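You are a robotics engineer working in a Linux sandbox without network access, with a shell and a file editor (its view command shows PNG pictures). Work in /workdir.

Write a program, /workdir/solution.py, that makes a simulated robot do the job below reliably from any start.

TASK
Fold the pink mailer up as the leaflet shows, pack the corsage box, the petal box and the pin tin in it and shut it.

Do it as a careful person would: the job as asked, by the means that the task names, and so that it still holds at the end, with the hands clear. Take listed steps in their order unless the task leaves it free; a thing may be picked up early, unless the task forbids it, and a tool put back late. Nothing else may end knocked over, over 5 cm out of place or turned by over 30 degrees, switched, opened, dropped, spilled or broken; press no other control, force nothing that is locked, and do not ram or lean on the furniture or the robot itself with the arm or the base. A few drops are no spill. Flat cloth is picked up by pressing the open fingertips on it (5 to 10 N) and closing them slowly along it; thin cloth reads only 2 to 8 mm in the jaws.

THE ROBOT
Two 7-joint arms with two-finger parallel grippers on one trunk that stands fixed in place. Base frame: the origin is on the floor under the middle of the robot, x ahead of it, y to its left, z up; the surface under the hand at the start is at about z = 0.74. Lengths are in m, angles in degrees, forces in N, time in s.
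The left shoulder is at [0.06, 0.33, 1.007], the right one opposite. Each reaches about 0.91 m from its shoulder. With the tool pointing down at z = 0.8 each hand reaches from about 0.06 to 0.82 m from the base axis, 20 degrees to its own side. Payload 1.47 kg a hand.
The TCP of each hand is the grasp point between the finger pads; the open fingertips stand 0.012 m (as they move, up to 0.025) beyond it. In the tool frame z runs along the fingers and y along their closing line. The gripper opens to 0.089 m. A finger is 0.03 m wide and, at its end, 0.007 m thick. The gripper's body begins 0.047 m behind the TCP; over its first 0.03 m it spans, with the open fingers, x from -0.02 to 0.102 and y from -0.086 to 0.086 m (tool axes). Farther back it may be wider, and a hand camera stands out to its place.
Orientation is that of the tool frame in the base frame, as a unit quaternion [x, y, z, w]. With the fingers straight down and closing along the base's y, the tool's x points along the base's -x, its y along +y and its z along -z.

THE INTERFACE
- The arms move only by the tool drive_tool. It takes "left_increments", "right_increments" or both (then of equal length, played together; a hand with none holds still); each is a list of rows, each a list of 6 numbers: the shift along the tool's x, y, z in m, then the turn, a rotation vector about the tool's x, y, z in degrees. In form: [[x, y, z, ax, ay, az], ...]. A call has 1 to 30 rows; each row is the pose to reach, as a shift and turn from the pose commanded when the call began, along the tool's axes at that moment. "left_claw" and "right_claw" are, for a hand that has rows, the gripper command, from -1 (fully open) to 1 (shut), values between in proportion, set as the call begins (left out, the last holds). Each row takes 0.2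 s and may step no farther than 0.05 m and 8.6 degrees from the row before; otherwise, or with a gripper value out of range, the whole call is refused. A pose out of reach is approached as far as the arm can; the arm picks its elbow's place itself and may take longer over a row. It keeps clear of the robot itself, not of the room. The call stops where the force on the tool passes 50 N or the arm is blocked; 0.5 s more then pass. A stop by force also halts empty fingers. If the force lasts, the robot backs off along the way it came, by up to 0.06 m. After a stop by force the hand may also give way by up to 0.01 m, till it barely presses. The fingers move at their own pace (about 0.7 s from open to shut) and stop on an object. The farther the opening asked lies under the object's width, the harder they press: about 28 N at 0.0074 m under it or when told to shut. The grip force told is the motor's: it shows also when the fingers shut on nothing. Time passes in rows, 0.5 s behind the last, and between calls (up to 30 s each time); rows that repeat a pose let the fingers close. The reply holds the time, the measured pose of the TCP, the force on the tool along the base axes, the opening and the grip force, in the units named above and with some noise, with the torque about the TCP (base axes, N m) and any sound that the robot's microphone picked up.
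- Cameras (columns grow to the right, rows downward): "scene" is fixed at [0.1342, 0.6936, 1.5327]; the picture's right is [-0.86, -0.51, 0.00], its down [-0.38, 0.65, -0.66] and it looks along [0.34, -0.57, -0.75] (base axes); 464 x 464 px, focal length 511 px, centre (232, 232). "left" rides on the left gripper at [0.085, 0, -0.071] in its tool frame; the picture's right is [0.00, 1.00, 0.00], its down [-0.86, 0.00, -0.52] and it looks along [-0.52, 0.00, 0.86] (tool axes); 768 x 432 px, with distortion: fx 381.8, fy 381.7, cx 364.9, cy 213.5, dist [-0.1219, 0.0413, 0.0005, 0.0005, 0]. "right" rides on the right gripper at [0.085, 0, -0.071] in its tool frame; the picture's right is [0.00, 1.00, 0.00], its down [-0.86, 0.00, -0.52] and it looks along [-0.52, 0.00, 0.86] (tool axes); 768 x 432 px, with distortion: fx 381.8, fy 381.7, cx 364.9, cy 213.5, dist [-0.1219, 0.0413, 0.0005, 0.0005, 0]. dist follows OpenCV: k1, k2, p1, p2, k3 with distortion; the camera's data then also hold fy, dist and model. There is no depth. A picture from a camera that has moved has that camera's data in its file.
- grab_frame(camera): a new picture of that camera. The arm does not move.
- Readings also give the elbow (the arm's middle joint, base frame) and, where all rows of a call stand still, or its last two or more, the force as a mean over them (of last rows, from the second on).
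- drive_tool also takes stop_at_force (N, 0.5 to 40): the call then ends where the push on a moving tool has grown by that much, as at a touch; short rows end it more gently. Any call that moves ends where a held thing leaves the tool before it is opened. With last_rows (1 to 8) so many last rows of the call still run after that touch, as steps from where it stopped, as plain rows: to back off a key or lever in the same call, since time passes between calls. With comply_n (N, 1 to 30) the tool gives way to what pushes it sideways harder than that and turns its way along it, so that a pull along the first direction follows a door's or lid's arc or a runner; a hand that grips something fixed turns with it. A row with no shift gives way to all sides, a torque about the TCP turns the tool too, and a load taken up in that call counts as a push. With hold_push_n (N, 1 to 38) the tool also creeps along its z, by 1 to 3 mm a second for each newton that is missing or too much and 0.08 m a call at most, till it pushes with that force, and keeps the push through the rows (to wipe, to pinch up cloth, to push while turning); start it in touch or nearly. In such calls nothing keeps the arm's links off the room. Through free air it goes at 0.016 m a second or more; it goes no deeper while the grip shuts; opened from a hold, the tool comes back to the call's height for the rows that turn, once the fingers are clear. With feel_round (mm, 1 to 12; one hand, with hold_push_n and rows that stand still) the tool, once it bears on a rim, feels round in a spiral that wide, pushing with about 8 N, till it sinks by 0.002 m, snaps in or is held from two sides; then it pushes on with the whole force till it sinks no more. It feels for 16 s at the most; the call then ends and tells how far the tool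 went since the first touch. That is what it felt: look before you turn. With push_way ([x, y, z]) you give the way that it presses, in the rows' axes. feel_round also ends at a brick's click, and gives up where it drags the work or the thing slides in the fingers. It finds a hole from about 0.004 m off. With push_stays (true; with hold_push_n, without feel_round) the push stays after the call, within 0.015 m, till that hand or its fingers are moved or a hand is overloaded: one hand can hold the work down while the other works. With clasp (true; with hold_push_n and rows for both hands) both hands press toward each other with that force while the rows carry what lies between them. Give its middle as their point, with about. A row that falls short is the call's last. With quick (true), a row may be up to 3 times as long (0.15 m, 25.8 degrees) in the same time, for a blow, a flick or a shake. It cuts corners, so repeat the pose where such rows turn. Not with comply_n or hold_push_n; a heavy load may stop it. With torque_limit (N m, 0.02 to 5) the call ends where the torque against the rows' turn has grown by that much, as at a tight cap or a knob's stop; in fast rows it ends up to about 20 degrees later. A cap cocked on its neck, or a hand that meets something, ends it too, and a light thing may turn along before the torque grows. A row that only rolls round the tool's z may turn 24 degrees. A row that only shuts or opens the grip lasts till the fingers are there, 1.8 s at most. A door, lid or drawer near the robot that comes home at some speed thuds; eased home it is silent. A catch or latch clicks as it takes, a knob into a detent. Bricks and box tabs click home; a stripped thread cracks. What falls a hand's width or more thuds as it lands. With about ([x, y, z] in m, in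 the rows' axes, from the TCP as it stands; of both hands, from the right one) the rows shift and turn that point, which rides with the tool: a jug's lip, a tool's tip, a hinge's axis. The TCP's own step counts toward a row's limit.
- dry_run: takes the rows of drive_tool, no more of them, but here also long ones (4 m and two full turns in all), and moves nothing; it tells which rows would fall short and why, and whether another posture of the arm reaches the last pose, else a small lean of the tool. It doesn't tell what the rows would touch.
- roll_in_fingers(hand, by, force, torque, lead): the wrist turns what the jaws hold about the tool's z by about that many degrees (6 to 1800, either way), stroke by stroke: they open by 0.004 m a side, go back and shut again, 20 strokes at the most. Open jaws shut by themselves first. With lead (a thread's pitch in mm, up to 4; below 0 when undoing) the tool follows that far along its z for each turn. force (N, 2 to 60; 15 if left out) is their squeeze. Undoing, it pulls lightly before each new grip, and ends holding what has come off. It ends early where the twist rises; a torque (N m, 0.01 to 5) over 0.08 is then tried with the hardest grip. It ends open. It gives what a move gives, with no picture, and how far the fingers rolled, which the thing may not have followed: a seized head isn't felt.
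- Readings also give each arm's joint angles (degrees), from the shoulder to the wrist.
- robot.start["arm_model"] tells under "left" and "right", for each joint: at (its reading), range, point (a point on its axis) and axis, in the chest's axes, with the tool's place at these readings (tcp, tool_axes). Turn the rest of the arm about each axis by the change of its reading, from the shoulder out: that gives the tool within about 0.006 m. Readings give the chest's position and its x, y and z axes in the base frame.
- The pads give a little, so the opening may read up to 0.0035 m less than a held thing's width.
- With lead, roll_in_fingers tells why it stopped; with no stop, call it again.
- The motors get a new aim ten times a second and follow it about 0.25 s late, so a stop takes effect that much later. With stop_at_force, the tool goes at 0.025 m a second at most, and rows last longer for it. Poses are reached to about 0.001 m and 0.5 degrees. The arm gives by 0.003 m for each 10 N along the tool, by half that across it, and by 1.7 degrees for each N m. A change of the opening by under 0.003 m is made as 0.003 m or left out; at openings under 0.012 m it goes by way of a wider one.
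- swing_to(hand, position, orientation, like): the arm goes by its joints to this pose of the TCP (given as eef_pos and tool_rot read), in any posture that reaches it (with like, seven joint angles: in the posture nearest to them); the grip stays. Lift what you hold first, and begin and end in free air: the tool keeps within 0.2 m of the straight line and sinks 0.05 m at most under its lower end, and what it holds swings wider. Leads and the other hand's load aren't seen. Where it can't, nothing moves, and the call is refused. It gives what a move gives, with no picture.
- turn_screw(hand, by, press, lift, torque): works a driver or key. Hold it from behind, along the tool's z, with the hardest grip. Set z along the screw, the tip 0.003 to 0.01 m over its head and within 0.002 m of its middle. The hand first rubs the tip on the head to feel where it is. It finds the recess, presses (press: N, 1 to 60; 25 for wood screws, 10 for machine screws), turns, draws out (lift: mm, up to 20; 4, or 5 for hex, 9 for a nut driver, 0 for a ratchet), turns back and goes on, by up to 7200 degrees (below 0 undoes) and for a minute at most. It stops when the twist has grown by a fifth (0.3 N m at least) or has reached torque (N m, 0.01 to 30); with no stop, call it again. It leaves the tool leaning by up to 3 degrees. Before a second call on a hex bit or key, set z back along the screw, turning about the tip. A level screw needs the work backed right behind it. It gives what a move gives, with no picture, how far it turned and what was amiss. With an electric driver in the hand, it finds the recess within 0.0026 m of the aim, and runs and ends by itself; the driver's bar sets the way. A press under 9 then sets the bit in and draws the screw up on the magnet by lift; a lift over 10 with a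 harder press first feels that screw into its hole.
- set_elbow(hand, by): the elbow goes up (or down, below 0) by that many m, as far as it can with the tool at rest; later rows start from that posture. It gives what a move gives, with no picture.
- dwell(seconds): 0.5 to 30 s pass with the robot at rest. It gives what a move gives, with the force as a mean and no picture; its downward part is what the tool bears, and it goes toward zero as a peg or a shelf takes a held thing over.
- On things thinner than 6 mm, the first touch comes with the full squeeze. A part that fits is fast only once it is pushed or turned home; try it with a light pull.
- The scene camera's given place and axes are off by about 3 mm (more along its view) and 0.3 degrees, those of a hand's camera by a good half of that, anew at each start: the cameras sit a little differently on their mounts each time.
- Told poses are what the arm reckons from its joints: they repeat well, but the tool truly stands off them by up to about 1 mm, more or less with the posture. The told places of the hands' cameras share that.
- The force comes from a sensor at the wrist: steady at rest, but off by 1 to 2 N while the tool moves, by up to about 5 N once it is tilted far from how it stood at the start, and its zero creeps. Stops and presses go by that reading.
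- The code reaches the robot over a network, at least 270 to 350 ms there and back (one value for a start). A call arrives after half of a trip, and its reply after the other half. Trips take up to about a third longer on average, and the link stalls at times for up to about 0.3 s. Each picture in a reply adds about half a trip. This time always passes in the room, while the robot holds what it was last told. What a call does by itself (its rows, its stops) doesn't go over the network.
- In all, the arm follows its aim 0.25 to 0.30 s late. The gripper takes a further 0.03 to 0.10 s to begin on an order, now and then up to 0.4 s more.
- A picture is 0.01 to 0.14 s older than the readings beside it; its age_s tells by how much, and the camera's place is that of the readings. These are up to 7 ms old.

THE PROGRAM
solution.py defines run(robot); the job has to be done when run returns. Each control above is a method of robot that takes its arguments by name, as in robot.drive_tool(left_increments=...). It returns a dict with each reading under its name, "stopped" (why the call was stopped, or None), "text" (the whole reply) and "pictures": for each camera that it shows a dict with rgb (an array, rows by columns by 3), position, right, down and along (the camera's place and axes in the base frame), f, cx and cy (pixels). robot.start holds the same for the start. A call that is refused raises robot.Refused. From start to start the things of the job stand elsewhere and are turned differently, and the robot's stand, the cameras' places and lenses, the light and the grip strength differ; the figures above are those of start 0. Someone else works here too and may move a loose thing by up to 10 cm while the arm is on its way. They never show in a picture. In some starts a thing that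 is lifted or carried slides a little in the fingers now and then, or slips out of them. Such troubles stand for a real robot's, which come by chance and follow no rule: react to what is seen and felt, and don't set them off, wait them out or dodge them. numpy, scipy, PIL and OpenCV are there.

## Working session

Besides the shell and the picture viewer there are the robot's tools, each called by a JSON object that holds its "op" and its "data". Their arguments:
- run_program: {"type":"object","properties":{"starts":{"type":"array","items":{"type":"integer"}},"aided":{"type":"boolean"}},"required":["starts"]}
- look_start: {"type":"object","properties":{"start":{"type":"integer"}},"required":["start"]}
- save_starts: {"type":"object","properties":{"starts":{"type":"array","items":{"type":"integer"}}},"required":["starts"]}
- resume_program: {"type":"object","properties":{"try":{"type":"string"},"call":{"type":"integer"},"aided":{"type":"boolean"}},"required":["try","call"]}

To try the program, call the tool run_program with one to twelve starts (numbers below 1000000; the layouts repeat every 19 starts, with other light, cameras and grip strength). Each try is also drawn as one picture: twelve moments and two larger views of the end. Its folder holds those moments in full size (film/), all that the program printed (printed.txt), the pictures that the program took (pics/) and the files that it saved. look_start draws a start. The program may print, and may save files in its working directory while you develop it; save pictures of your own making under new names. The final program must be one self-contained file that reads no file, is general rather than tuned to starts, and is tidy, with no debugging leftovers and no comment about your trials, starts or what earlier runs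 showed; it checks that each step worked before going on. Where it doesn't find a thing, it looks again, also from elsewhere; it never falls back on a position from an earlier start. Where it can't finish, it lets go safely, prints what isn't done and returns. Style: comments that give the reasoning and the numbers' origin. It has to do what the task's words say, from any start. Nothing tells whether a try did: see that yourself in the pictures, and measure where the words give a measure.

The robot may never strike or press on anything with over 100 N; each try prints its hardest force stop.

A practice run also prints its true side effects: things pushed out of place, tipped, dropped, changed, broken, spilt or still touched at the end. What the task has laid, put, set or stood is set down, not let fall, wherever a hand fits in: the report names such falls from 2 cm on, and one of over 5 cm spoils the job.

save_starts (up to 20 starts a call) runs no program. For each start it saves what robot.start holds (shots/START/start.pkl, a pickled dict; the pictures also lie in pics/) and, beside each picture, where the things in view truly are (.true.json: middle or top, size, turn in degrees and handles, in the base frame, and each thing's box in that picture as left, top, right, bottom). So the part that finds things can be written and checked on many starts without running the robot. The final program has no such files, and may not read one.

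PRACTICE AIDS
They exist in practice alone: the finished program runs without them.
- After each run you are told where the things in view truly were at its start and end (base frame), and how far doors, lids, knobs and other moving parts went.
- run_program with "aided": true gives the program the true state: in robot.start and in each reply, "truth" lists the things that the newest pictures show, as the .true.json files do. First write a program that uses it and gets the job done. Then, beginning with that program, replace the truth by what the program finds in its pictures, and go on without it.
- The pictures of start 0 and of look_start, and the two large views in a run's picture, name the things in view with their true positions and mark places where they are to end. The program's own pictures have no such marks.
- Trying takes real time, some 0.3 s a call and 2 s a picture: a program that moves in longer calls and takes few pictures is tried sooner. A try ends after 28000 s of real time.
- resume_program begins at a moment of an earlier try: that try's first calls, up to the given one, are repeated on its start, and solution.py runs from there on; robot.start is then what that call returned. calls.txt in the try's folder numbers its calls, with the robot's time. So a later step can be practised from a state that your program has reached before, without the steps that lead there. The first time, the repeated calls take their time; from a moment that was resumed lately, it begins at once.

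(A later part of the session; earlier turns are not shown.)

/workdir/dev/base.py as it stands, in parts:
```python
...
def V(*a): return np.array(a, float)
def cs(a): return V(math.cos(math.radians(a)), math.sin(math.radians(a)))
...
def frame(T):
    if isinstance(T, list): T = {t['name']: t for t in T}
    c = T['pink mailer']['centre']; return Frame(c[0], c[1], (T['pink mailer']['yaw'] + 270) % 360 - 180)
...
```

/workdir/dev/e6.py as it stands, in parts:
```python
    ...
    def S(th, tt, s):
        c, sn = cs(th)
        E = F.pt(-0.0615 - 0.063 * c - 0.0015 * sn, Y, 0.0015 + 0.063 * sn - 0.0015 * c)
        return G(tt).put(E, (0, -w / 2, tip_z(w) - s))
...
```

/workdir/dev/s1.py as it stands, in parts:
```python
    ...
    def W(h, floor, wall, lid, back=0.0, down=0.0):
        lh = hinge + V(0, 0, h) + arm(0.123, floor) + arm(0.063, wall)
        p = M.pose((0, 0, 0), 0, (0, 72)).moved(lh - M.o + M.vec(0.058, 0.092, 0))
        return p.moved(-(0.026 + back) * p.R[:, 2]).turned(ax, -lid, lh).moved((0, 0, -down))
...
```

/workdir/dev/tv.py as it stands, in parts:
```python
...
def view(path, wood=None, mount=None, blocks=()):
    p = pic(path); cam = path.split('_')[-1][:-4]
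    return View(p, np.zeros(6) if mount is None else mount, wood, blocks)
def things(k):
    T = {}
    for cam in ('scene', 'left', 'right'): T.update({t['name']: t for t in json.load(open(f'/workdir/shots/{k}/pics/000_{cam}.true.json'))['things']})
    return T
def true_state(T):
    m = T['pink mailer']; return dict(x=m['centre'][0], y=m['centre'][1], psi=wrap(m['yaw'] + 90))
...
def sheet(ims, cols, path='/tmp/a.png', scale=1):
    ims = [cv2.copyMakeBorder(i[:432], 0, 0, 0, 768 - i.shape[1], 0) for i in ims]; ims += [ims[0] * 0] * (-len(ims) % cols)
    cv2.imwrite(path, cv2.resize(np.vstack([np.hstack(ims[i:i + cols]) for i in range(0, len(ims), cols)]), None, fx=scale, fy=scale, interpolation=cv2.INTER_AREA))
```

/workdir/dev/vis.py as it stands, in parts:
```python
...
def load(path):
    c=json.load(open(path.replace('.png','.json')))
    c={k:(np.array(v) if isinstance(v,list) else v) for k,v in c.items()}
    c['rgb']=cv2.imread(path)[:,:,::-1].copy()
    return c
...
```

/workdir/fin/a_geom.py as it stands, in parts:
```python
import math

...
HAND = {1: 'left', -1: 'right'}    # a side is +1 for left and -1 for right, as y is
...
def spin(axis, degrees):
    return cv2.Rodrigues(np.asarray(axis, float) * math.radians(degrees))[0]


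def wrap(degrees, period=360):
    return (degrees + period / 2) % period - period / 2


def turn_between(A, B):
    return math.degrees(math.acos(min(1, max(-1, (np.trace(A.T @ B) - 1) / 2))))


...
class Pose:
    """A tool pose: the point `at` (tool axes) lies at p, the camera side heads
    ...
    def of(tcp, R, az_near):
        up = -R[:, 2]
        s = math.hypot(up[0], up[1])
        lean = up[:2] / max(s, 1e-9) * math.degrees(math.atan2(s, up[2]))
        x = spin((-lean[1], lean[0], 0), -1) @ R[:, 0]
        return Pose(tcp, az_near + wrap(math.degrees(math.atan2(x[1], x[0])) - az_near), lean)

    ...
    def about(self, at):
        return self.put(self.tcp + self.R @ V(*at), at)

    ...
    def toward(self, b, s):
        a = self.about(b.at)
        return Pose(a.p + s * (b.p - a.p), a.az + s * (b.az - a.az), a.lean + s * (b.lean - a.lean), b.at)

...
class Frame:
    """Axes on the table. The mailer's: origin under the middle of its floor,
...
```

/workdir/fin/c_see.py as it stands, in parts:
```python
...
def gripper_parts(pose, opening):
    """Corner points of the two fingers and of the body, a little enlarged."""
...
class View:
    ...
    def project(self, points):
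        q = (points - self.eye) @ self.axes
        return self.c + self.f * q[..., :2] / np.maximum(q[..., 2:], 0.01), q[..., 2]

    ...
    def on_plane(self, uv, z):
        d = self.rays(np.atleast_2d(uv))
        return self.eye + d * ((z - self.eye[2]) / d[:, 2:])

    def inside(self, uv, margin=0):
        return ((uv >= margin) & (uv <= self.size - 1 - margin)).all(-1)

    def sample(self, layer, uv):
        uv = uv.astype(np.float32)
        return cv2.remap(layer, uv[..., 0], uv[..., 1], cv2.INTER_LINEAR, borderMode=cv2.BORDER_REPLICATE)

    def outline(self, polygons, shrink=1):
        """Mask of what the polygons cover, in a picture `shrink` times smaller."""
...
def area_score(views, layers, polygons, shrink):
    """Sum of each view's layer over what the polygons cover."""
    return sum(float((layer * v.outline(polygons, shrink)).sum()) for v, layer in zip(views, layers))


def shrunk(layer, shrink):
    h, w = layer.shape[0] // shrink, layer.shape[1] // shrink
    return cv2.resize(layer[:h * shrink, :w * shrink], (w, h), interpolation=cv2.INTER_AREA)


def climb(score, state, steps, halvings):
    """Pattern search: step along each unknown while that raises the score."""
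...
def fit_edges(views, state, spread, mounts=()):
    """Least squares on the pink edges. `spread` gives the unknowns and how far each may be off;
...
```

```bash
cd /workdir; cat > fin/e_rig.py <<'E'


# ---------------------------------------------------------------- the arms

class Hitch(Exception):
    """A step did not go as planned; the hands are to be cleared and the step tried again."""


class Slip(Hitch):
    """The robot reports that what a hand held has left it."""


class GiveUp(Exception):
    """The job can't be finished."""


class Arms:
    """Moves the tools along poses in the base frame. Everything is keyed by side."""

    def __init__(self, robot):
        self.robot, self.last, self.aim, self.clicks = robot, robot.start, {}, 0
        for s in HAND:
            self.sync(s)

    def read(self, s, what):
        return np.array(self.last[HAND[s] + '_' + what], float)

    def opening(self, s):
        return float(self.read(s, 'opening'))

    def push(self, s):
        """Upward force on the tool."""
        return self.read(s, 'force')[2]

    @staticmethod
    def heading(s, p):
        """Heading of a point from this side's shoulder; the wrist turns about 175 degrees either way of it."""
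        return math.degrees(math.atan2(p[1] - s * 0.33, p[0] - 0.06))

    def pose(self, s):
        p = self.read(s, 'eef_pos')
        near = self.aim[s].az if s in self.aim else self.heading(s, p) + s * self.read(s, 'joint angles')[6]
        return Pose.of(p, Rot.from_quat(self.read(s, 'tool_rot')).as_matrix(), near)

    def sync(self, s):
        """Rows count from the commanded pose, which a stop resets to the measured one."""
        self.aim[s] = self.pose(s).about(self.aim[s].at if s in self.aim else (0, 0, 0))

    def call(self, control, **arguments):
        try:
            self.last = getattr(self.robot, control)(**arguments)
        except self.robot.Refused as refusal:
            raise Hitch('%s was refused: %s' % (control, refusal))
        self.clicks += sum(line.count('click') for line in self.last['text'].split('\n') if line.startswith('heard'))

    def line(self, start, poses, step=0.04, turn=8.0):
        """Rows from start through the poses, none longer than step (m) and turn (degrees)."""
        rows = []
        for a, b in zip([start, *poses], poses):
            n = max(1, math.ceil(np.linalg.norm(b.tcp - a.tcp) / step), math.ceil(abs(b.az - a.az) / turn))
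            while True:
                part = [a.toward(b, k / n) for k in range(n + 1)]
                if all(np.linalg.norm(u.tcp - v.tcp) <= step + 1e-6 and turn_between(u.R, v.R) <= turn + 1e-3
                       for u, v in zip(part, part[1:])):
                    break
                n += 1
            rows += part[1:]
        return rows

    def play(self, paths, openings=None, touch=None, spare=3):
        """Plays each hand's rows together. Returns whether the touch asked for was felt."""
        n = max(map(len, paths.values()))
        paths = {s: list(rows) + [rows[-1]] * (n - len(rows)) for s, rows in paths.items()}
        for first in range(0, n, 30):
            arguments = {'stop_at_force': touch} if touch else {}
            for s, rows in paths.items():
                c = self.aim[s]
                arguments[HAND[s] + '_increments'] = [
                    np.r_[(b.tcp - c.tcp) @ c.R, Rot.from_matrix(c.R.T @ b.R).as_rotvec(degrees=True)].tolist()
                    for b in rows[first:first + 30]]
                if openings and s in openings:
                    arguments[HAND[s] + '_claw'] = float(np.clip(1 - 2 * openings[s] / 0.0889, -1, 1))
            self.call('drive_tool', **arguments)
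            stop = self.last['stopped'] or ''
            short = re.search(r'out of reach.*?row (\d+).*', self.last['text'])
            row = re.search(r'row (\d+)', stop) or short
            done = min(n, first + (int(row.group(1)) if row else 30))
            for s, rows in paths.items():
                self.aim[s] = rows[done - 1]
                if stop or short:
                    self.sync(s)
            if 'as much as was asked' in stop:
                return True
            if stop:
                raise (Slip if 'left the tool' in stop else Hitch)(stop)
            if short:
                # A row missed by a hair does no harm: go on from where the arm got to.
                if not spare or any(np.linalg.norm(self.aim[s].tcp - rows[done - 1].tcp) > 0.012
                                    for s, rows in paths.items()):
                    raise Hitch(short.group(0))
                if done == n:
                    return False
                rest = {s: [self.aim[s].toward(rows[done], 0.5)] + rows[done:] for s, rows in paths.items()}
                return self.play(rest, openings, touch, spare - 1)
        return False

    def go(self, s, *poses, step=0.04, turn=8.0, opening=None, touch=None):
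        return self.play({s: self.line(self.aim[s], poses, step, turn)},
                         None if opening is None else {s: opening}, touch)

    def both(self, left, right, step=0.04, openings=None):
        self.play({1: self.line(self.aim[1], left, step), -1: self.line(self.aim[-1], right, step)}, openings)

    def grip(self, s, opening, pose=None):
        """Sets the opening and waits for it. Narrowing on a fold lets the card slide
        between the pads, which the robot takes for a loss; nothing is lost then."""
        for _ in range(3):
            try:
                self.play({s: self.line(self.aim[s], [pose]) + [pose] * 2 if pose else [self.aim[s]]}, {s: opening})
                break
            except Slip:
                continue
        return self.opening(s)

    def pinch(self, s, what):
        """Shuts on one layer of card, which reads 3 mm less the give of the pads."""
        if not 0.0012 < self.grip(s, 0) < 0.0055:
            raise Hitch('the fingers did not find the %s' % what)

    def release(self, s, opening, *away, step=0.04):
        """Opens, gives the fingers 0.8 s, then leaves."""
        self.play({s: [self.aim[s]] * 4 + self.line(self.aim[s], away, step)}, {s: opening})

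    def swing(self, s, pose, like=None):
        """Goes to a pose in free air by the joints, which also sets the posture: elbow up unless told."""
        heading = self.heading(s, pose.tcp)
        like = like or [-s * heading / 2, 0, -s * heading / 2, 120, 0, 70]
        self.call('swing_to', hand=HAND[s], position=pose.tcp.tolist(),
                  orientation=Rot.from_matrix(pose.R).as_quat().tolist(), like=[*like, s * (pose.az - heading)])
        self.aim[s] = pose
        self.sync(s)
        if self.last['stopped']:
            raise Hitch(self.last['stopped'])
E
sed -i 's/^import math$/import math\nimport re/' fin/a_geom.py
grep -n "hardest\|leant" runs/*/printed.txt | head -3; cat runs/020_start0/calls.txt | sed -n 1,3p; grep -h -A3 "^   T" runs/023_start0/printed.txt | cut -c1-250 | head -30
```

```text
runs/002_start0/printed.txt:20:the right forearm leant on something, up to 24 N
runs/002_start0/printed.txt:25:dict_keys(['stopped', 'text', 'time', 'left_eef_pos', 'left_tool_rot', 'left_force', 'left_torque', 'left_opening', 'left_finger_force', 'left_joint angles', 'left_elbow', 'right_eef_pos', 'right_tool_rot', 'right_force', 'right_torque', 'right_opening', 'right_finger_force', 'right_joint angles', 'right_elbow', "right joints allow a turn about the tool's z of", 'the right forearm leant on something, up to 24 N', 'chest position', 'chest axes', 'stops so far', 'stopped in row 7 (right hand)', 'truth', 'pictures'])
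runs/031_start0/printed.txt:10:   >> stops so far: 1, the hardest at 52 N
1 1.8 s set_elbow
2 7.5 s drive_tool
3 7.9 s grab_frame
   T ([0.445, 0.193, 0.742], -88.0, 0) BW=80 FW=87 LBE=83 LFE=83 LLW=7 RBE=-31 RFE=-36 RLW=1
take       t=172.4 | l p=[-61.7  56.   51.5] e=[-0.2 -0.  -0.5] F=[-0.6  0.1  1.1] w=2.8 | BW=79.8 FW=89.8 LBE=82.9 LFE=83.2 RBE=-30.8 RLW=0.7
   q ([80, -50, -99, 157, -35, 29, -73], [0.07, 0.57, 1.19]) ([-142, -61, 150, 73, 80, 84, -164], [0.3, -0.18, 1.11])
in         t=178.4 | r p=[  85.7 -130.5   18.1] e=[ 0.1  0.3 -0.9] F=[0.3 0.3 0.2] w=0.0 | BW=79.9 FW=89.7 LBE=82.9 LFE=83.2 RBE=-6.8 RLW=0.7
--
   T ([0.468, 0.196, 0.741], -91.0, 0) FW=68 LBE=83 LFE=83 RBE=79 RFE=86 RIW=-0 RLW=1 ROW=0 RWT=-0
under      t=209.3 | r p=[ -19.3 -206.5   58.2] e=[ 0.7 -0.1 -0.6] F=[ 0.1 -0.   0.3] w=0.0 | FW=67.8 LBE=82.7 LFE=82.9 RBE=79.3 RFE=85.6 RIW=-0.5 RLW=0.6 ROW=0.5 RWT=-0.5
down       t=213.3 | l p=[-61.   56.5  47.9] e=[ 0.5  0.5 -0.1] F=[0.3 0.5 1.9] w=0.0 | r p=[ -19.8 -206.6   58.6] e=[ 0.2 -0.2 -0.2] F=[-0.1  0.   0.2] w=0.0 | FW=44.6 LBE=82.7 LFE=82.9 RBE=79.3 RFE=85.6 RIW=-0.5 ROW=0.5 RWT=-0.5
([0.504, 0.191, 0.76], -4.0, 17)
--
   T ([0.505, 0.19, 0.76], -94.0, 17) BW=73 FW=45 LBE=83 LFE=83 RBE=79 RFE=86 ROW=0 RWT=-0
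z55        t=235.0 | l p=[-61.5  56.2  48.1] e=[0.  0.2 0.1] F=[-0.4  0.2  2.1] w=0.0 | r p=[-14.5 -63.9  54.5] e=[ 0.5 -0.4 -0.5] F=[0.1 0.1 0.2] w=42.1 | BW=73.1 FW=45.0 LBE=82.7 LFE=82.8 RBE=79.3 RFE=85.7 RIW=-0.4 ROW=0.5 RWT=-0.5
z42        t=236.7 | l p=[-61.5  56.2  48.1] e=[0.  0.2 0.1] F=[-0.3  0.1  2.2] w=0.0 | r p=[-14.7 -63.3  41.7] e=[ 0.3  0.2 -0.3] F=[0.  0.1 0.2] w=42.1 | BW=73.1 FW=45.0 LBE=82.7 LFE=82.8 RBE=79.3 RFE=85.7 RIW=-0.4 ROW=0.5 RWT=-0.5
z30        t=238.4 | l p=[-61.5  56.2  48.1] e=[0.  0.2 0.1] F=[-0.5  0.2  1.8] w=0.0 | r p=[-14.5 -64.   29.5] e=[ 0.5 -0.5 -0.5] F=[0.1 0.1 0.2] w=42.1 | BW=73.1 FW=45.0 LBE=82.7 LFE=82.8 RBE=79.3 RFE=85.7 RIW=-0.4 ROW=0.5 RWT=-0.5
--
   T ([0.501, 0.191, 0.759], -90.0, 17) BW=73 FW=44 LBE=83 LFE=83 RBE=79 RFE=91 RWT=-0
open       t=251.5 | l p=[-61.3  56.3  48.1] e=[0.2 0.3 0.1] F=[-0.1  0.6  1.8] w=0.0 | r p=[-14.5 -95.8  27.5] e=[ 0.5 -0.3 -0.5] F=[0.3 0.2 0. ] w=24.8 | BW=73.2 FW=44.6 LBE=82.6 LFE=82.8 RBE=79.2 RFE=85.7 RIW=-0.4 RWT=-0.5
off        t=253.0 | FW=44.6 LBE=82.6 LFE=82.8 RBE=79.2 RFE=85.7 RIW=-0.4 RLW=0.6 RWT=-0.5
([0.504, 0.191, 0.759], -1.0, 16)
   T ([0.504, 0.191, 0.759], -91.0, 16) BW=73 FW=45 LBE=83 LFE=83 RBE=79 RFE=86 RLW=1 RWT=-0
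```

```bash
cd /workdir; for r in 018 019; do echo == $r; cut -c1-240 runs/${r}_start0/printed.txt | head -42; done
```

```text
== 018
   T ([0.431, 0.176, 0.742], -89.0, 0) FW=58 LBE=1 LLW=1
free       t=72.7 | FW=58.0 RBE=0.4
   q [10.8, -6.6, -34.3, 132.4, 16.3, 62.1, -122.0] [-86.5, -17.2, 139.3, 120.8, 33.0, 37.8, -59.7]
press      t=79.1 | l p=[40.5 -0.5  7.6] e=[ 0.5 -0.5  7.6] F=[-7.6  2.2 16.7] w=0.0 | r p=[-106.   -30.2   25.4] e=[-0.5 -0.2  0.2] F=[-0.1  0.2  0.1] w=0.0 | FW=57.9 LBE=0.7 LLW=0.6 RBE=0.4 RLW=0.4
   q [24.2, 26.9, -16.2, 117.7, 35.6, 59.8, -105.0] [-54.0, -40.7, 124.3, 133.5, -0.7, 4.2, -7.5]
   T ([0.431, 0.176, 0.741], -89.0, 0) FW=58 LBE=1 LLW=1
th70       t=82.2 | r p=[-80.5 -30.2  48. ] e=[-0.5 -0.2  0.1] F=[-0.9 -0.2 -0.2] w=0.0 | FW=73.6 LBE=0.7 LLW=0.6 RBE=0.4 RLW=0.4
th85       t=83.7 | r p=[-68.4 -29.9  51.3] e=[-1.1  0.1  0.2] F=[-1.4 -0.8 -0.2] w=0.0 | FW=85.3 LBE=0.7 LLW=0.6 RBE=0.4 RLW=0.4
th100      t=85.3 | r p=[-54.8 -30.2  51.5] e=[-0.6 -0.2  0.5] F=[-2.3 -0.2 -0.7] w=0.0 | FW=96.9 LBE=0.7 LLW=0.6 RBE=0.4 RLW=0.4
th115      t=86.8 | r p=[-43.3 -30.6  49.5] e=[-1.5 -0.6  0.5] F=[-3.3 -0.  -0.1] w=0.0 | FW=109.3 LBE=0.7 LLW=0.6 RBE=0.4 RLW=0.4
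th130      t=88.3 | r p=[-32.  -30.3  44.5] e=[-1.5 -0.3  0.8] F=[-4.  -0.9  1. ] w=0.0 | FW=123.7 LBE=0.6 LLW=0.6 RBE=0.4 RLW=0.4
    back 64.9 [ 0.2 -0.1 -0.2] ([0.434, 0.175, 0.741], 2.0, 0)
th145      t=96.2 | r p=[-23.4 -29.4  37. ] e=[-2.   0.6  1.6] F=[-4.7 -1.   3.4] w=0.0 | FW=135.7 LBE=0.7 LFE=-2.2 LLW=0.6 RBE=0.4 RFE=-2.2 RLW=0.4
    back 72.4 [-0.2  0.1  0.2] ([0.435, 0.174, 0.741], 2.0, 0)
th160      t=104.4 | r p=[-17.7 -29.3  31.4] e=[-2.6  0.7  7.3] F=[-8.3 -3.2 13.1] w=0.0 | FW=143.7 LBE=0.7 LFE=-17.9 LLW=0.6 LOW=0.6 RBE=0.4 RFE=-17.9 RLW=0.4
    back 78.9 [-0.1  0.2  0.2] ([0.436, 0.174, 0.741], 2.0, 0)
th175      t=112.5 | r p=[-14.9 -29.5  24.6] e=[-3.1  0.5 13.3] F=[-11.8  -8.1  23.8] w=0.0 | FW=152.8 LBE=0.7 LFE=-46.1 LLW=0.6 LOW=0.6 RBE=0.4 RFE=-46.1 RLW=0.4
    back 85.6 [-0.1  0.   0.1] ([0.437, 0.174, 0.741], 2.0, 0)
th185      t=120.3 | r p=[-11.8 -30.   19.3] e=[-0.2 -0.  16.6] F=[-11.3 -11.7  30. ] w=0.0 | FW=161.5 LBE=0.7 LFE=-78.6 LLW=0.6 LOW=0.6 RBE=0.4 RFE=-78.6 RLW=0.4
    back 90.9 [0.  0.  0.1] ([0.437, 0.175, 0.741], 2.0, 0)
== 019
   T ([0.419, 0.2, 0.741], -79.0, 0) 
   T ([0.338, 0.2, 0.741], -87.0, 0) 
slid       t=31.8 | l p=[-40.2 -32.6   3.2] e=[ 4.2 -1.3  4.2] F=[ 2.6 -0.4  5.1] w=0.0 | r p=[-124.5  -60.4    0.4] e=[-0.  -0.4  0.4] F=[ 0.1 -0.1  0.1] w=29.9 | 
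([0.319, 0.198, 0.741], 3.0, 0)
scooped    t=36.2 | l p=[-39.4 -32.5   2.8] e=[ 5.  -1.2  3.8] F=[3.1 0.8 7.6] w=0.0 | r p=[-114.9  -59.8   39.9] e=[-4.2  0.2 -0.9] F=[-5.8 -1.2 -2.2] w=30.8 | FW=28.3
grasp      t=38.5 | l p=[-39.1 -32.7   3. ] e=[ 5.3 -1.4  4. ] F=[3.4 0.3 7.4] w=0.0 | r p=[-100.8  -56.9   39.8] e=[0.5 3.1 4.9] F=[-1.9  1.3 10.6] w=4.4 | FW=35.1
rolled     t=45.7 | r p=[-59.2 -58.3  67.2] e=[2.3 1.7 5.7] F=[-0.6 -2.3 10.8] w=3.2 | FW=89.3 RBE=0.9 ROW=0.5
([0.321, 0.193, 0.741], 0.0, 0)
carried    t=47.8 | r p=[  0.  -60.1  69.8] e=[ 0.  -0.1  0.3] F=[-0.5 -0.3  0.9] w=3.2 | BW=1.2 FW=88.0 RBE=0.9 ROW=0.5
([0.381, 0.192, 0.743], 0.0, 1)
open       t=50.1 | FW=48.2
   T ([0.402, 0.193, 0.742], -89.0, 0) FW=48
press      t=55.5 | l p=[41.   0.2  7.6] e=[1.  0.2 8.6] F=[-8.3  2.1 19.7] w=0.0 | r p=[-105.6  -20.5   25.6] e=[-0.  -0.5  0.4] F=[-0.2  0.   0. ] w=0.0 | FW=48.2 RBE=0.9
th130      t=60.4 | r p=[-32.5 -20.   44.7] e=[-2.  -0.   0.9] F=[-4.  -1.3  1.2] w=0.0 | FW=123.0 RBE=0.9
th160      t=62.7 | r p=[-18. -19.  32.] e=[-2.9  1.   8. ] F=[-9.8 -4.6 13.7] w=0.0 | FW=144.5 LFE=-19.6 RBE=0.9 RFE=-19.6
th170      t=64.1 | r p=[-14.9 -18.9  27.2] e=[-2.4  1.1 11.6] F=[-10.6  -7.5  18.2] w=0.0 | FW=151.8 LFE=-43.3 RBE=0.9 RFE=-43.3
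th176      t=65.3 | r p=[-12.1 -18.9  21.6] e=[-0.3  1.1 11.1] F=[-7.5 -6.  17.2] w=0.0 | FW=160.4 LFE=-74.8 RBE=0.8 RFE=-74.8
back       t=68.8 | FW=86.6 LFE=-36.1 RBE=0.8 RFE=-36.1
([0.405, 0.192, 0.742], 2.0, 0)
   T ([0.405, 0.192, 0.742], -88.0, 0) FW=87 LFE=-36 RBE=1 RFE=-36
pinch      t=76.8 | r p=[-61.4 -50.7  44.6] e=[ 0.1 -0.7 -0.4] F=[-0.1 -0.1  0.2] w=2.8 | FW=89.8 LFE=-36.0 RBE=0.8 RFE=-36.0
lifted     t=79.1 | r p=[-75.8 -50.3 132.1] e=[ 0.6 -0.3 -0.3] F=[ 0.   0.  -0.6] w=2.8 | FW=55.5 LFE=-36.0 lid=0.5 RBE=0.8 RFE=-36.0
([0.403, 0.192, 0.816], 2.0, 15)
   T ([0.403, 0.192, 0.816], -88.0, 15) FW=56 LFE=-36 lid=0 RBE=1 RFE=-36
lid [176.  -0.  30.] None
Traceback (most recent call last):
  File "solution.py", line 229, in run
    back_wall(g, look(g))
    ~~~~~~~~~^^^^^^^^^^^^
  File "solution.py", line 220, in back_wall
    for n in ('lid', 'left lid wing', 'back wall'): print(n, np.round(M.local(T[n]['centre']) * 1000), T[n].get('tilt'))
                                                                              ~^^^
KeyError: 'left lid wing'
```

```bash
cd /workdir; cat > fin/d_find.py <<'E'


# ---------------------------------------------------------------- finding things

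def find_mailer(views, state, spread):
    """Fits the model from the last known state, and again after a search on areas that
    reaches much farther. Returns the better as (state, errors, share that agrees, count)."""
    layers = [shrunk(v.pink - 0.6 * v.wood - 0.25 * v.free, 4) for v in views]
    steps = {k: min(3 * d, 0.04 if k in 'xy' else 16) for k, d in spread.items() if k in ('x', 'y', 'psi') or d > 6}
    rough, _ = climb(lambda s: area_score(views, layers, faces(s), 4), state, steps, 3)
    return max((fit_edges(views, s, spread) for s in (state, rough)), key=lambda fit: fit[2] * fit[3])


def search_mailer(views, state):
    """A rough place for the mailer, in its present shape, anywhere within reach."""
    layers = [shrunk(v.pink - 0.6 * v.wood - 0.25 * v.free, 8) for v in views]

    def score(s):
        return area_score(views, layers, faces(s), 8)

    grid = [{**state, 'x': x, 'y': y, 'psi': psi} for x in np.arange(0.3, 0.65, 0.08)
            for y in np.arange(-0.1, 0.45, 0.08) for psi in range(-90, 91, 30)]
    seeds = sorted(grid, key=score)[-6:]
    return max((climb(score, s, {'x': 0.03, 'y': 0.03, 'psi': 12}, 2) for s in seeds), key=lambda r: r[1])[0]


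def table_edge(views, y):
    """The table's front edge near y as a Frame on it, from where the wood ends; None if unseen."""
    xs, ys = np.arange(0.14, 0.42, 0.001), y + np.arange(-0.3, 0.3, 0.005)
    X, Y = np.meshgrid(xs, ys)
    points = []
    for v in views:
        uv, depth = v.project(np.stack([X, Y, np.full(X.shape, TABLE)], -1))
        seen = v.inside(uv, 2) & (depth > 0.02) & (v.sample(v.free, uv) > 0.9)
        top = v.sample(v.wood * (v.light > -0.75).astype(np.float32), uv)
        rest = np.maximum(top, v.sample(v.pink * (v.light > -0.4).astype(np.float32), uv))
        for row_y, t, r, ok in zip(ys, top, rest, seen):
            # wood for 8 mm behind the edge, neither wood nor card for 15 mm before it
            rises = [i for i in np.flatnonzero((t[1:] > 0.5) & (t[:-1] <= 0.5)) if 18 <= i < len(xs) - 10
                     and ok[i - 18:i + 10].all() and t[i + 2:i + 10].mean() > 0.7 and r[i - 17:i - 2].mean() < 0.25]
            if rises:
                i = rises[0]
                points.append((xs[i] + 0.001 * (0.5 - t[i]) / (t[i + 1] - t[i]), row_y - y))
    if len(points) < 25:
        return None
    x, dy = np.array(points).T
    line = V(0, np.median(x))
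    for band in (0.02, 0.006, 0.003):
        near = abs(x - np.polyval(line, dy)) < band
        if near.sum() < 20:
            return None
        line = np.polyfit(dy[near], x[near], 1)
    return Frame(line[1], y, -math.degrees(math.atan(line[0])))


class Item:
    """Something to pack: its size, its colour against the wood, and its place in the box."""

    def __init__(self, size, colour, y, lean, round_=False):
        (self.length, self.width, self.height), self.colour, self.y, self.lean = size, colour, y, lean
        self.round = round_
        if round_:
            self.base = np.array([cs(a) * self.width / 2 for a in range(0, 360, 20)])
        else:
            self.base = np.array([(1, 1), (1, -1), (-1, -1), (-1, 1)]) * V(self.length, self.width) / 2

    def faces(self, state):
        xy = self.base @ spin((0, 0, 1), state['psi'])[:2, :2].T + (state['x'], state['y'])
        low, high = (np.c_[xy, np.full(len(xy), state['z'] + z)] for z in (0, self.height))
        return [high] + [np.array([low[i - 1], low[i], high[i], high[i - 1]]) for i in range(len(xy))]

    def mask(self, view):
        """Its colour, with the print on it filled in."""
        found = (self.colour(view.a, view.b, view.light) & (view.free > 0)).astype(np.uint8)
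        found = cv2.morphologyEx(found, cv2.MORPH_OPEN, np.ones((2, 2), np.uint8))
        return cv2.morphologyEx(found, cv2.MORPH_CLOSE, np.ones((5, 5), np.uint8))


# In the order of packing. They lie side by side within 0.077 m of the middle,
# since the lid's wings come down beside them. The outer two go in with the wrist
# leaning toward the middle, which keeps the knuckles off the side walls.
ITEMS = {'corsage box': Item((0.08, 0.05, 0.02), lambda a, b, light: (a < -0.07) & (a > -0.35) & (b > 0.15) & (light > -0.45), -0.048, 8),
         'petal box': Item((0.075, 0.045, 0.018), lambda a, b, light: (a > 0.5) & (b > 0.3) & (light > -2.2), 0.054, -12),
         'pin tin': Item((0.045, 0.045, 0.017), lambda a, b, light: (a < -0.42) & (b < 0.33) & (light > -2.2), 0.004, 0, True)}


def find_item(view, item, base):
    """Where the item lies, flat on a top of height base(x, y), as a state with the overlap
    of its outline and its colour patch under 'match'; None if nothing fits."""
    count, labels, stats, middles = cv2.connectedComponentsWithStats(item.mask(view))
    best = None
    for k in np.flatnonzero(stats[1:, cv2.CC_STAT_AREA] > 40) + 1:
        p = view.on_plane(middles[k], TABLE + item.height)[0]
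        if not (0.15 < p[0] < 0.8 and abs(p[1]) < 0.6) or view.project(p)[1] < 0.03:
            continue
        patch = np.zeros(labels.shape, np.uint8)
        cv2.fillConvexPoly(patch, cv2.convexHull(cv2.findNonZero((labels == k).astype(np.uint8))), 1)
        state = {'x': p[0], 'y': p[1], 'z': base(p[0], p[1]), 'psi': 0}
        if not 0.3 < patch.sum() / (view.outline(item.faces(state)).sum() + 1) < 2:
            continue
        free = view.free > 0

        def match(s):
            drawn = view.outline(item.faces(s)).astype(bool) & free
            return np.count_nonzero(drawn & (patch > 0)) / np.count_nonzero(drawn | (patch > 0) & free)

        steps = {'x': 0.004, 'y': 0.004}
        if not item.round:
            state = max(({**state, 'psi': a} for a in range(0, 180, 15)), key=match)
            steps['psi'] = 6
        state, overlap = climb(match, state, steps, 3)
        if overlap > 0.6 and (best is None or overlap > best['match']):
            whole = view.inside(view.project(np.concatenate(item.faces(state)))[0]).all()
            best = {**state, 'match': overlap, 'whole': whole}
    return best
E
cat > dev/t4.py <<'E'
from tv import *
def blocks(k):
    s=pickle.load(open(f'/workdir/shots/{k}/start.pkl','rb')); out=[]
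    for h in HAND.values(): out+=gripper_parts(Pose.of(V(*s[h+'_eef_pos']),Rot.from_quat(s[h+'_tool_rot']).as_matrix(),0),s[h+'_opening'])
    return out
for k in map(int,sys.argv[1:]) if sys.argv[1:] else range(19):
    T=things(k); S=true_state(T); W={c:view(f'/workdir/shots/{k}/pics/000_{c}.png',blocks=blocks(k)) for c in ('left','right','scene')}
    t=time.time(); s=search_mailer(list(W.values()),{}); s,e,q,n=find_mailer([W['left']],s,dict(x=.02,y=.02,psi=10))
    E=table_edge([W['scene']],.15)
    o='%d M %s q=%.2f %.1fs E %s'%(k,V(1e3*(s['x']-S['x']),1e3*(s['y']-S['y']),s['psi']-S['psi']).round(0),q,time.time()-t,E and (round(E.o[0],3).item(),round(E.psi,1)))
    t=time.time()
    for c in ('right','scene'):
        o+=' | '+c[0]
        for n,it in ITEMS.items():
            f=find_item(W[c],it,lambda x,y:.746)
            if f and n in T: o+=' %s(%.0f %.0f %.0f %.2f%s)'%(n[:2],1e3*(f['x']-T[n]['centre'][0]),1e3*(f['y']-T[n]['centre'][1]),0 if it.round else wrap(f['psi']-T[n]['yaw'],180),f['match'],'' if f['whole'] else '*')
            elif f: o+=' %s?'%n[:2]
    print(o,'%.1fs'%(time.time()-t))
E
cd dev; python t4.py
```

```text
0 M [-4. -1. -0.] q=0.97 0.5s E (0.21, 0.1) | r co(3 -1 0 0.99*) | s co(1 -3 3 0.87) pe(-2 -3 6 0.78) pi(1 -6 0 0.63) 0.1s
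1 M [-3.  4.  0.] q=0.98 0.5s E (0.196, 0.4) | r co(-3 -0 0 0.95) pe(-0 1 -1 0.86) pi(2 3 0 0.71) | s co(-15 11 2 0.94) pe(-20 21 6 0.74) pi(-15 6 0 0.65) 0.1s
2 M [1. 0. 0.] q=0.95 0.5s E (0.204, 0.1) | r co(1 -2 0 0.96) pe(2 -1 3 0.83) pi(-0 -2 0 0.73) | s co(-2 7 0 0.96) pe(-4 4 6 0.80) pi(-2 10 0 0.74) 0.1s
3 M [-2.  0.  0.] q=0.95 0.5s E (0.262, 0.1) | r co(1 2 1 0.95) pe(-0 0 7 0.82) pi(6 1 0 0.70) | s co(0 -10 1 0.94) pe(-1 -6 10 0.77) pi(8 -10 0 0.65) 0.1s
4 M [-1.  4.  0.] q=0.98 0.5s E (0.354, -0.0) | r co(1 2 0 0.94) pe(-4 3 3 0.85) pi(1 1 0 0.87) | s 0.1s
5 M [-0. -1.  0.] q=0.98 0.5s E (0.258, 0.1) | r co(1 0 1 0.94) pe(2 1 4 0.82) pi(-2 1 0 0.77) | s 0.0s
6 M [-1.  4. -0.] q=0.97 0.5s E (0.264, -0.1) | r co(3 2 -0 0.97) pe(2 2 -3 0.83) | s co(0 19 0 0.95) pe(1 23 5 0.72) 0.1s
7 M [ 2.  1. -0.] q=0.98 0.5s E (0.202, -0.3) | r pe(1 -1 3 0.92*) pi(2 -0 0 0.93) | s co(-10 -14 -2 0.94) 0.1s
8 M [2. 1. 0.] q=0.98 0.5s E (0.213, 0.5) | r co(2 -0 2 0.95) pe(5 -1 -1 0.86) pi(4 -2 0 0.77) | s co(5 -7 0 0.94) 0.0s
9 M [-1. -2.  0.] q=0.88 0.5s E (0.309, 1.9) | r co(-0 0 -0 0.98) pe(2 1 0 0.87) pi(1 2 0 0.74) | s 0.1s
10 M [-2.  1. -0.] q=0.98 0.6s E (0.251, -0.0) | r co(1 -1 -1 0.96) pe(1 -4 -4 0.81) pi(4 -2 0 0.80) | s co(-12 11 -1 0.92) pe(-11 17 -7 0.66) 0.1s
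11 M [ 2. -2. -1.] q=0.73 0.6s E (0.26, -0.1) | r co(4 -1 -1 0.97*) pe(4 -3 1 0.82) pi(7 -3 0 0.69) | s co(-4 11 0 0.96) pi(-12 8 0 0.69) 0.1s
12 M [-1. -1. -0.] q=0.81 0.5s E (0.214, -0.1) | r co(1 -0 2 0.97) pe(-1 2 -0 0.87) | s co(3 -18 -7 0.76) pe(6 -6 8 0.71) 0.1s
13 M [-3.  3. -0.] q=0.87 0.6s E (0.211, 0.1) | r co(0 -1 0 0.98) pe(-1 -1 2 0.85) | s co(4 -6 -1 0.96) pe(5 -4 -12 0.85) pi(1 -1 0 0.62) 0.1s
14 M [-1.  1.  0.] q=0.96 0.5s E (0.307, -0.2) | r co(1 2 1 0.96) pe(-0 1 1 0.89) pi(-0 0 0 0.94) | s pi(4 7 0 0.63) 0.1s
15 M [-2. -3. -1.] q=0.98 0.5s E (0.252, 0.2) | r co(2 2 0 0.96) pe(3 1 1 0.83) pi(2 2 0 0.73) | s co(-4 -2 0 0.98) pe(-4 -2 -2 0.81) pi(-5 3 0 0.68) 0.1s
16 M [ 0. -0.  0.] q=0.98 0.5s E (0.201, -0.3) | r co(1 -1 -0 0.95) pe(2 -2 1 0.86) pi(2 -3 0 0.72) | s co(-11 29 1 0.89) 0.1s
17 M [-2.  0.  0.] q=0.97 0.5s E (0.256, -0.2) | r co(-0 2 0 0.99*) pe(2 2 0 0.80) | s co(-5 7 6 0.88) 0.0s
18 M [-1. -4.  0.] q=0.97 0.5s E (0.212, 0.2) | r co(5 1 1 0.98) pe(3 -0 3 0.75) | s co(2 2 3 0.93) pe(1 8 -26 0.69) 0.1s
```

```bash
cd /workdir/dev; cat > t5.py <<'E'
from tv import *
ims=[]
for k in (1,3,6,11,12,13,17,18):
    T=things(k); v=view(f'/workdir/shots/{k}/pics/000_right.png')
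    for n in ('petal box','pin tin'):
        uv=v.project(V(*T[n]['centre']))[0].astype(int); x0,y0=np.clip(uv-50,0,[668,332]); c=lambda I:cv2.resize(I[y0:y0+100,x0:x0+100],None,fx=1.5,fy=1.5)
        ims.append(np.vstack([c(v.rgb[...,::-1]),c(np.dstack([ITEMS[n].mask(v)*255]*3)),c(np.dstack([np.clip(128+v.a*128,0,255).astype(np.uint8)]*3))]))
        if k in (1,12):
            P=np.s_[uv[1]-25:uv[1]+26:3,uv[0]]; print(n,v.a[P],v.b[P],v.light[P],sep='\n')
cv2.imwrite('/tmp/a.png',np.vstack([np.hstack(ims[0::2]),np.hstack(ims[1::2])]))
E
python t5.py
```

```text
petal box
[0.64 0.69 0.42 0.52 0.7  0.7  0.69 0.72 0.73 0.71 0.39 0.05 0.03 0.14 0.65 0.39 0.33]
[0.47 0.47 0.24 0.28 0.46 0.48 0.48 0.48 0.49 0.48 0.37 0.28 0.26 0.3  0.42 0.19 0.18]
[-1.26 -0.89 -0.25 -0.33 -0.43 -0.42 -0.42 -0.44 -0.44 -0.43 -0.17  0.3   0.32  0.2  -0.43 -0.21 -0.45]
pin tin
[-0.01 -0.31 -0.52 -0.58 -0.42 -0.47 -0.65 -0.61 -0.39 -0.42 -0.36 -0.48 -0.64 -0.59 -0.28 -0.16  0.03]
[ 0.1  -0.05 -0.06 -0.02 -0.03 -0.05 -0.04 -0.01  0.09  0.07  0.12  0.05 -0.02 -0.06 -0.03  0.    0.04]
[-0.71 -1.46 -1.41 -0.85 -0.29 -0.34 -0.5  -0.46 -0.04 -0.18  0.03 -0.23 -0.49 -0.49 -0.06 -0.43 -0.44]
petal box
[0.07 0.21 0.17 0.38 0.33 0.47 0.67 0.68 0.7  0.67 0.68 0.68 0.52 0.17 0.13 0.13 0.12]
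[0.22 0.22 0.26 0.35 0.31 0.37 0.46 0.46 0.49 0.46 0.48 0.48 0.44 0.36 0.36 0.36 0.36]
[-0.03 -0.35 -0.1  -0.4  -0.37 -0.54 -0.69 -0.69 -0.67 -0.67 -0.65 -0.68 -0.46  0.18  0.28  0.28  0.3 ]
pin tin
[-0.33 -0.23 -0.22 -0.26 -0.27 -0.27 -0.26 -0.26 -0.25 -0.28 -0.28 -0.26 -0.28 -0.27 -0.35 -0.25 -0.31]
[0.11 0.18 0.18 0.22 0.21 0.22 0.21 0.2  0.21 0.19 0.19 0.2  0.17 0.18 0.14 0.1  0.11]
[-0.48  0.21  0.22  0.13  0.12  0.16  0.17  0.17  0.24  0.15  0.17  0.31  0.11  0.22 -0.1   0.14 -0.19]
```

View /tmp/a.png

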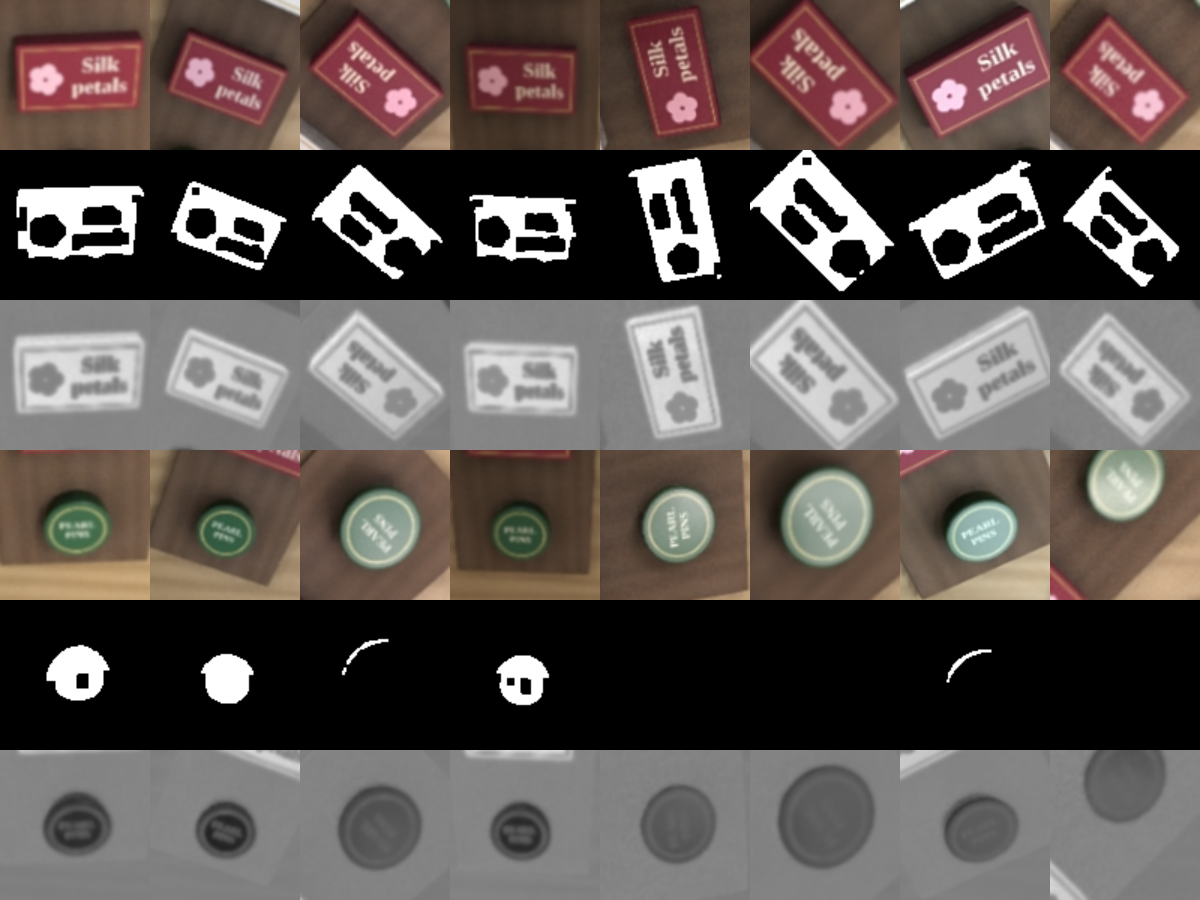

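```bash
cd /workdir; python - <<'E'
s=open('fin/d_find.py').read()
i,j=s.index("ITEMS = {"),s.index("def find_item")
s=s[:i]+'''ITEMS = {'corsage box': Item((0.08, 0.05, 0.02), is_white, -0.048, 8),
         'petal box': Item((0.075, 0.045, 0.018), is_red, 0.054, -12),
         'pin tin': Item((0.045, 0.045, 0.017), is_green, 0.004, 0, round_=True)}


'''+s[j:]
s=s.replace('''# In the order of packing.''','''def is_white(a, b, light):
    return (a < -0.06) & (a + b > 0.02) & (light > -0.5)


def is_red(a, b, light):
    """Dark red lies at a = 0.7; its gold border and its rim are taken in from there."""
    near = cv2.dilate((a > 0.55).astype(np.uint8), np.ones((9, 9), np.uint8)) > 0
    return near & (a > 0.3) & (light > -2.2)


def is_green(a, b, light):
    """The tin is glossy, and pales to (-0.26, 0.2) where it mirrors the lamp."""
    return (a < -0.14) & (a + b < 0.02) & (light > -2.2)


# In the order of packing.''')
open('fin/d_find.py','w').write(s)
E
cd dev; python t4.py | cut -d'|' -f2,3; ls ../runs/040_start0/pics/*.png | xargs -n1 basename | tr '\n' ' '; cat > t6.py <<'E'
from tv import *
W=view('/workdir/shots/0/pics/000_right.png').wood_colour; ims=[]
for f in sorted(glob.glob('/workdir/runs/03[79]_start0/pics/2*right.png')+glob.glob('/workdir/runs/040_start0/pics/2*right.png'))[:0]+sys.argv[1:]:
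    v=view(f,W); im=v.rgb[...,::-1].copy(); m=np.dstack([ITEMS[n].mask(v)*255 for n in ('corsage box','pin tin','petal box')])
    for n,it in ITEMS.items():
        s=find_item(v,it,lambda x,y:.743); print(f[-13:],n,s and {k:round(float(x),3) for k,x in s.items()})
    ims+=[im,m]
sheet(ims,2,scale=.7)
E
python t6.py ../runs/040_start0/pics/2{32,39,46}_right.png
```

```text
 r co(3 -1 0 0.99*) | s co(2 -2 5 0.88) pe(-0 -4 -1 0.94) pi(-0 -3 0 0.94) 0.1s
 r co(-3 0 0 0.95) pe(-2 1 -2 0.97) pi(-0 1 0 0.94) | s co(-14 10 -2 0.96) pe(-17 13 0 0.89) pi(-15 9 0 0.90) 0.1s
 r co(1 -1 -0 0.96) pe(2 -2 0 0.98) pi(4 -2 0 0.95) | s co(-2 6 1 0.97) pe(-2 9 1 0.92) pi(-1 5 0 0.93) 0.1s
 r co(2 1 1 0.94) pe(2 0 -0 0.97) pi(5 1 0 0.95) | s co(0 -11 2 0.98) pe(-1 -10 4 0.94) pi(1 -11 0 0.90) 0.1s
 r co(-0 2 0 0.96) pe(-0 1 0 0.98) pi(0 1 0 0.96) | s pe(-5 -6 2 0.91) pi(-2 -3 0 0.97) 0.1s
 r co(2 0 0 0.96) pe(1 -1 1 0.96) pi(1 -1 0 0.95) | s 0.0s
 r co(4 1 0 0.96) pe(1 1 1 0.94) pi(1 2 0 0.96) | s co(0 19 -1 0.96) pe(-1 16 1 0.90) pi(0 17 0 0.93) 0.1s
 r pe(1 -1 2 0.97*) pi(2 0 0 0.94) | s co(-11 -16 -2 0.93) pe(-8 -16 0 0.89) pi(-8 -12 0 0.86) 0.1s
 r co(2 -0 1 0.95) pe(3 -2 0 0.98) pi(4 -2 0 0.95) | s co(4 -7 1 0.95) 0.1s
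 r co(0 1 -0 0.98) pe(0 1 0 0.98) pi(-1 2 0 0.95) | s pi(-2 -5 0 0.95) 0.0s
 r co(1 -1 -1 0.96) pe(2 -3 -1 0.97) pi(3 -1 0 0.97) | s co(-10 6 -0 0.97) pe(-10 9 -3 0.90) pi(-9 7 0 0.89) 0.1s
 r co(4 -1 -1 0.96*) pe(3 -2 0 0.97) pi(5 -2 0 0.95) | s co(-5 8 -1 0.94) pi(-5 5 0 0.94) 0.1s
 r co(-0 0 0 0.98) pe(-1 1 0 0.98) pi(-1 2 0 0.95) | s co(3 -16 -4 0.93) pe(3 -13 -1 0.95) pi(4 -14 0 0.94) 0.1s
 r co(1 -1 -1 0.97) pe(0 -1 -1 0.97) pi(-0 -0 0 0.94) | s co(4 -7 -2 0.97) pe(4 -5 -4 0.95) pi(4 -5 0 0.95) 0.1s
 r co(1 2 1 0.95) pe(0 2 0 0.99) pi(-1 -0 0 0.92) | s pe(1 1 1 0.67) pi(1 3 0 0.98) 0.1s
 r co(2 2 -0 0.95) pe(1 1 1 0.96) pi(2 3 0 0.95) | s co(-4 -3 -0 0.98) pe(-5 -3 2 0.96) pi(-4 -2 0 0.95) 0.1s
 r co(2 -1 -0 0.97) pe(1 -2 -0 0.96) pi(0 -2 0 0.94) | s co(-18 32 22 0.81) pe(-2 40 -59 0.62) pi(-11 31 0 0.82) 0.1s
 r co(0 2 -1 0.98*) pe(-1 0 2 0.77) pi(2 2 0 0.93) | s co(-10 11 -1 0.87) pi(-6 4 0 0.94) 0.1s
 r co(5 1 0 0.98) pe(4 -1 -2 0.96) pi(5 0 0 0.97*) | s co(2 1 -2 0.96) pe(2 2 -2 0.95) pi(3 1 0 0.92) 0.1s
212_left.png 220_left.png 221_scene.png 232_right.png 241_right.png 250_right.png 252_right.png 253_left.png 254_scene.png 257_left.png 261_right.png 276_left.png 299_right.png 300_left.png 311_left.png 312_right.png 313_scene.png 232_right.png corsage box {'x': 0.432, 'y': -0.031, 'z': 0.743, 'psi': 1.5, 'match': 0.961, 'whole': 1.0}
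232_right.png petal box None
232_right.png pin tin NoneTraceback (most recent call last):
  File "/workdir/dev/t6.py", line 4, in <module>
    v=view(f,W); im=v.rgb[...,::-1].copy(); m=np.dstack([ITEMS[n].mask(v)*255 for n in ('corsage box','pin tin','petal box')])
  File "/workdir/dev/tv.py", line 8, in view
    p = pic(path); cam = path.split('_')[-1][:-4]
  File "/workdir/dev/tv.py", line 6, in pic
    c = json.load(open(path.replace('.png', '.json'))); c['rgb'] = cv2.imread(path)[:, :, ::-1].copy(); return c
                  ~~~~^^^^^^^^^^^^^^^^^^^^^^^^^^^^^^^
FileNotFoundError: [Errno 2] No such file or directory: '../runs/040_start0/pics/239_right.json'
```

```bash
cd /workdir/dev; python t6.py ../runs/040_start0/pics/2{41,50,52}_right.png ../runs/040_start0/pics/253_left.png
```

```text
241_right.png corsage box None
241_right.png petal box {'x': 0.443, 'y': 0.247, 'z': 0.743, 'psi': 2.25, 'match': 0.974, 'whole': 1.0}
241_right.png pin tin None
250_right.png corsage box {'x': 0.429, 'y': -0.034, 'z': 0.743, 'psi': 1.5, 'match': 0.952, 'whole': 1.0}
250_right.png petal box {'x': 0.437, 'y': 0.245, 'z': 0.743, 'psi': 3.0, 'match': 0.961, 'whole': 1.0}
250_right.png pin tin {'x': 0.43, 'y': 0.197, 'z': 0.743, 'psi': 0.0, 'match': 0.912, 'whole': 1.0}
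252_right.png corsage box {'x': 0.429, 'y': -0.034, 'z': 0.743, 'psi': 2.25, 'match': 0.994, 'whole': 1.0}
252_right.png petal box {'x': 0.437, 'y': 0.245, 'z': 0.743, 'psi': 182.25, 'match': 0.993, 'whole': 0.0}
252_right.png pin tin {'x': 0.431, 'y': 0.198, 'z': 0.743, 'psi': 0.0, 'match': 0.788, 'whole': 1.0}
/253_left.png corsage box None
/253_left.png petal box {'x': 0.437, 'y': 0.244, 'z': 0.743, 'psi': 4.5, 'match': 0.935, 'whole': 1.0}
/253_left.png pin tin {'x': 0.429, 'y': 0.182, 'z': 0.743, 'psi': 0.0, 'match': 0.921, 'whole': 0.0}
```

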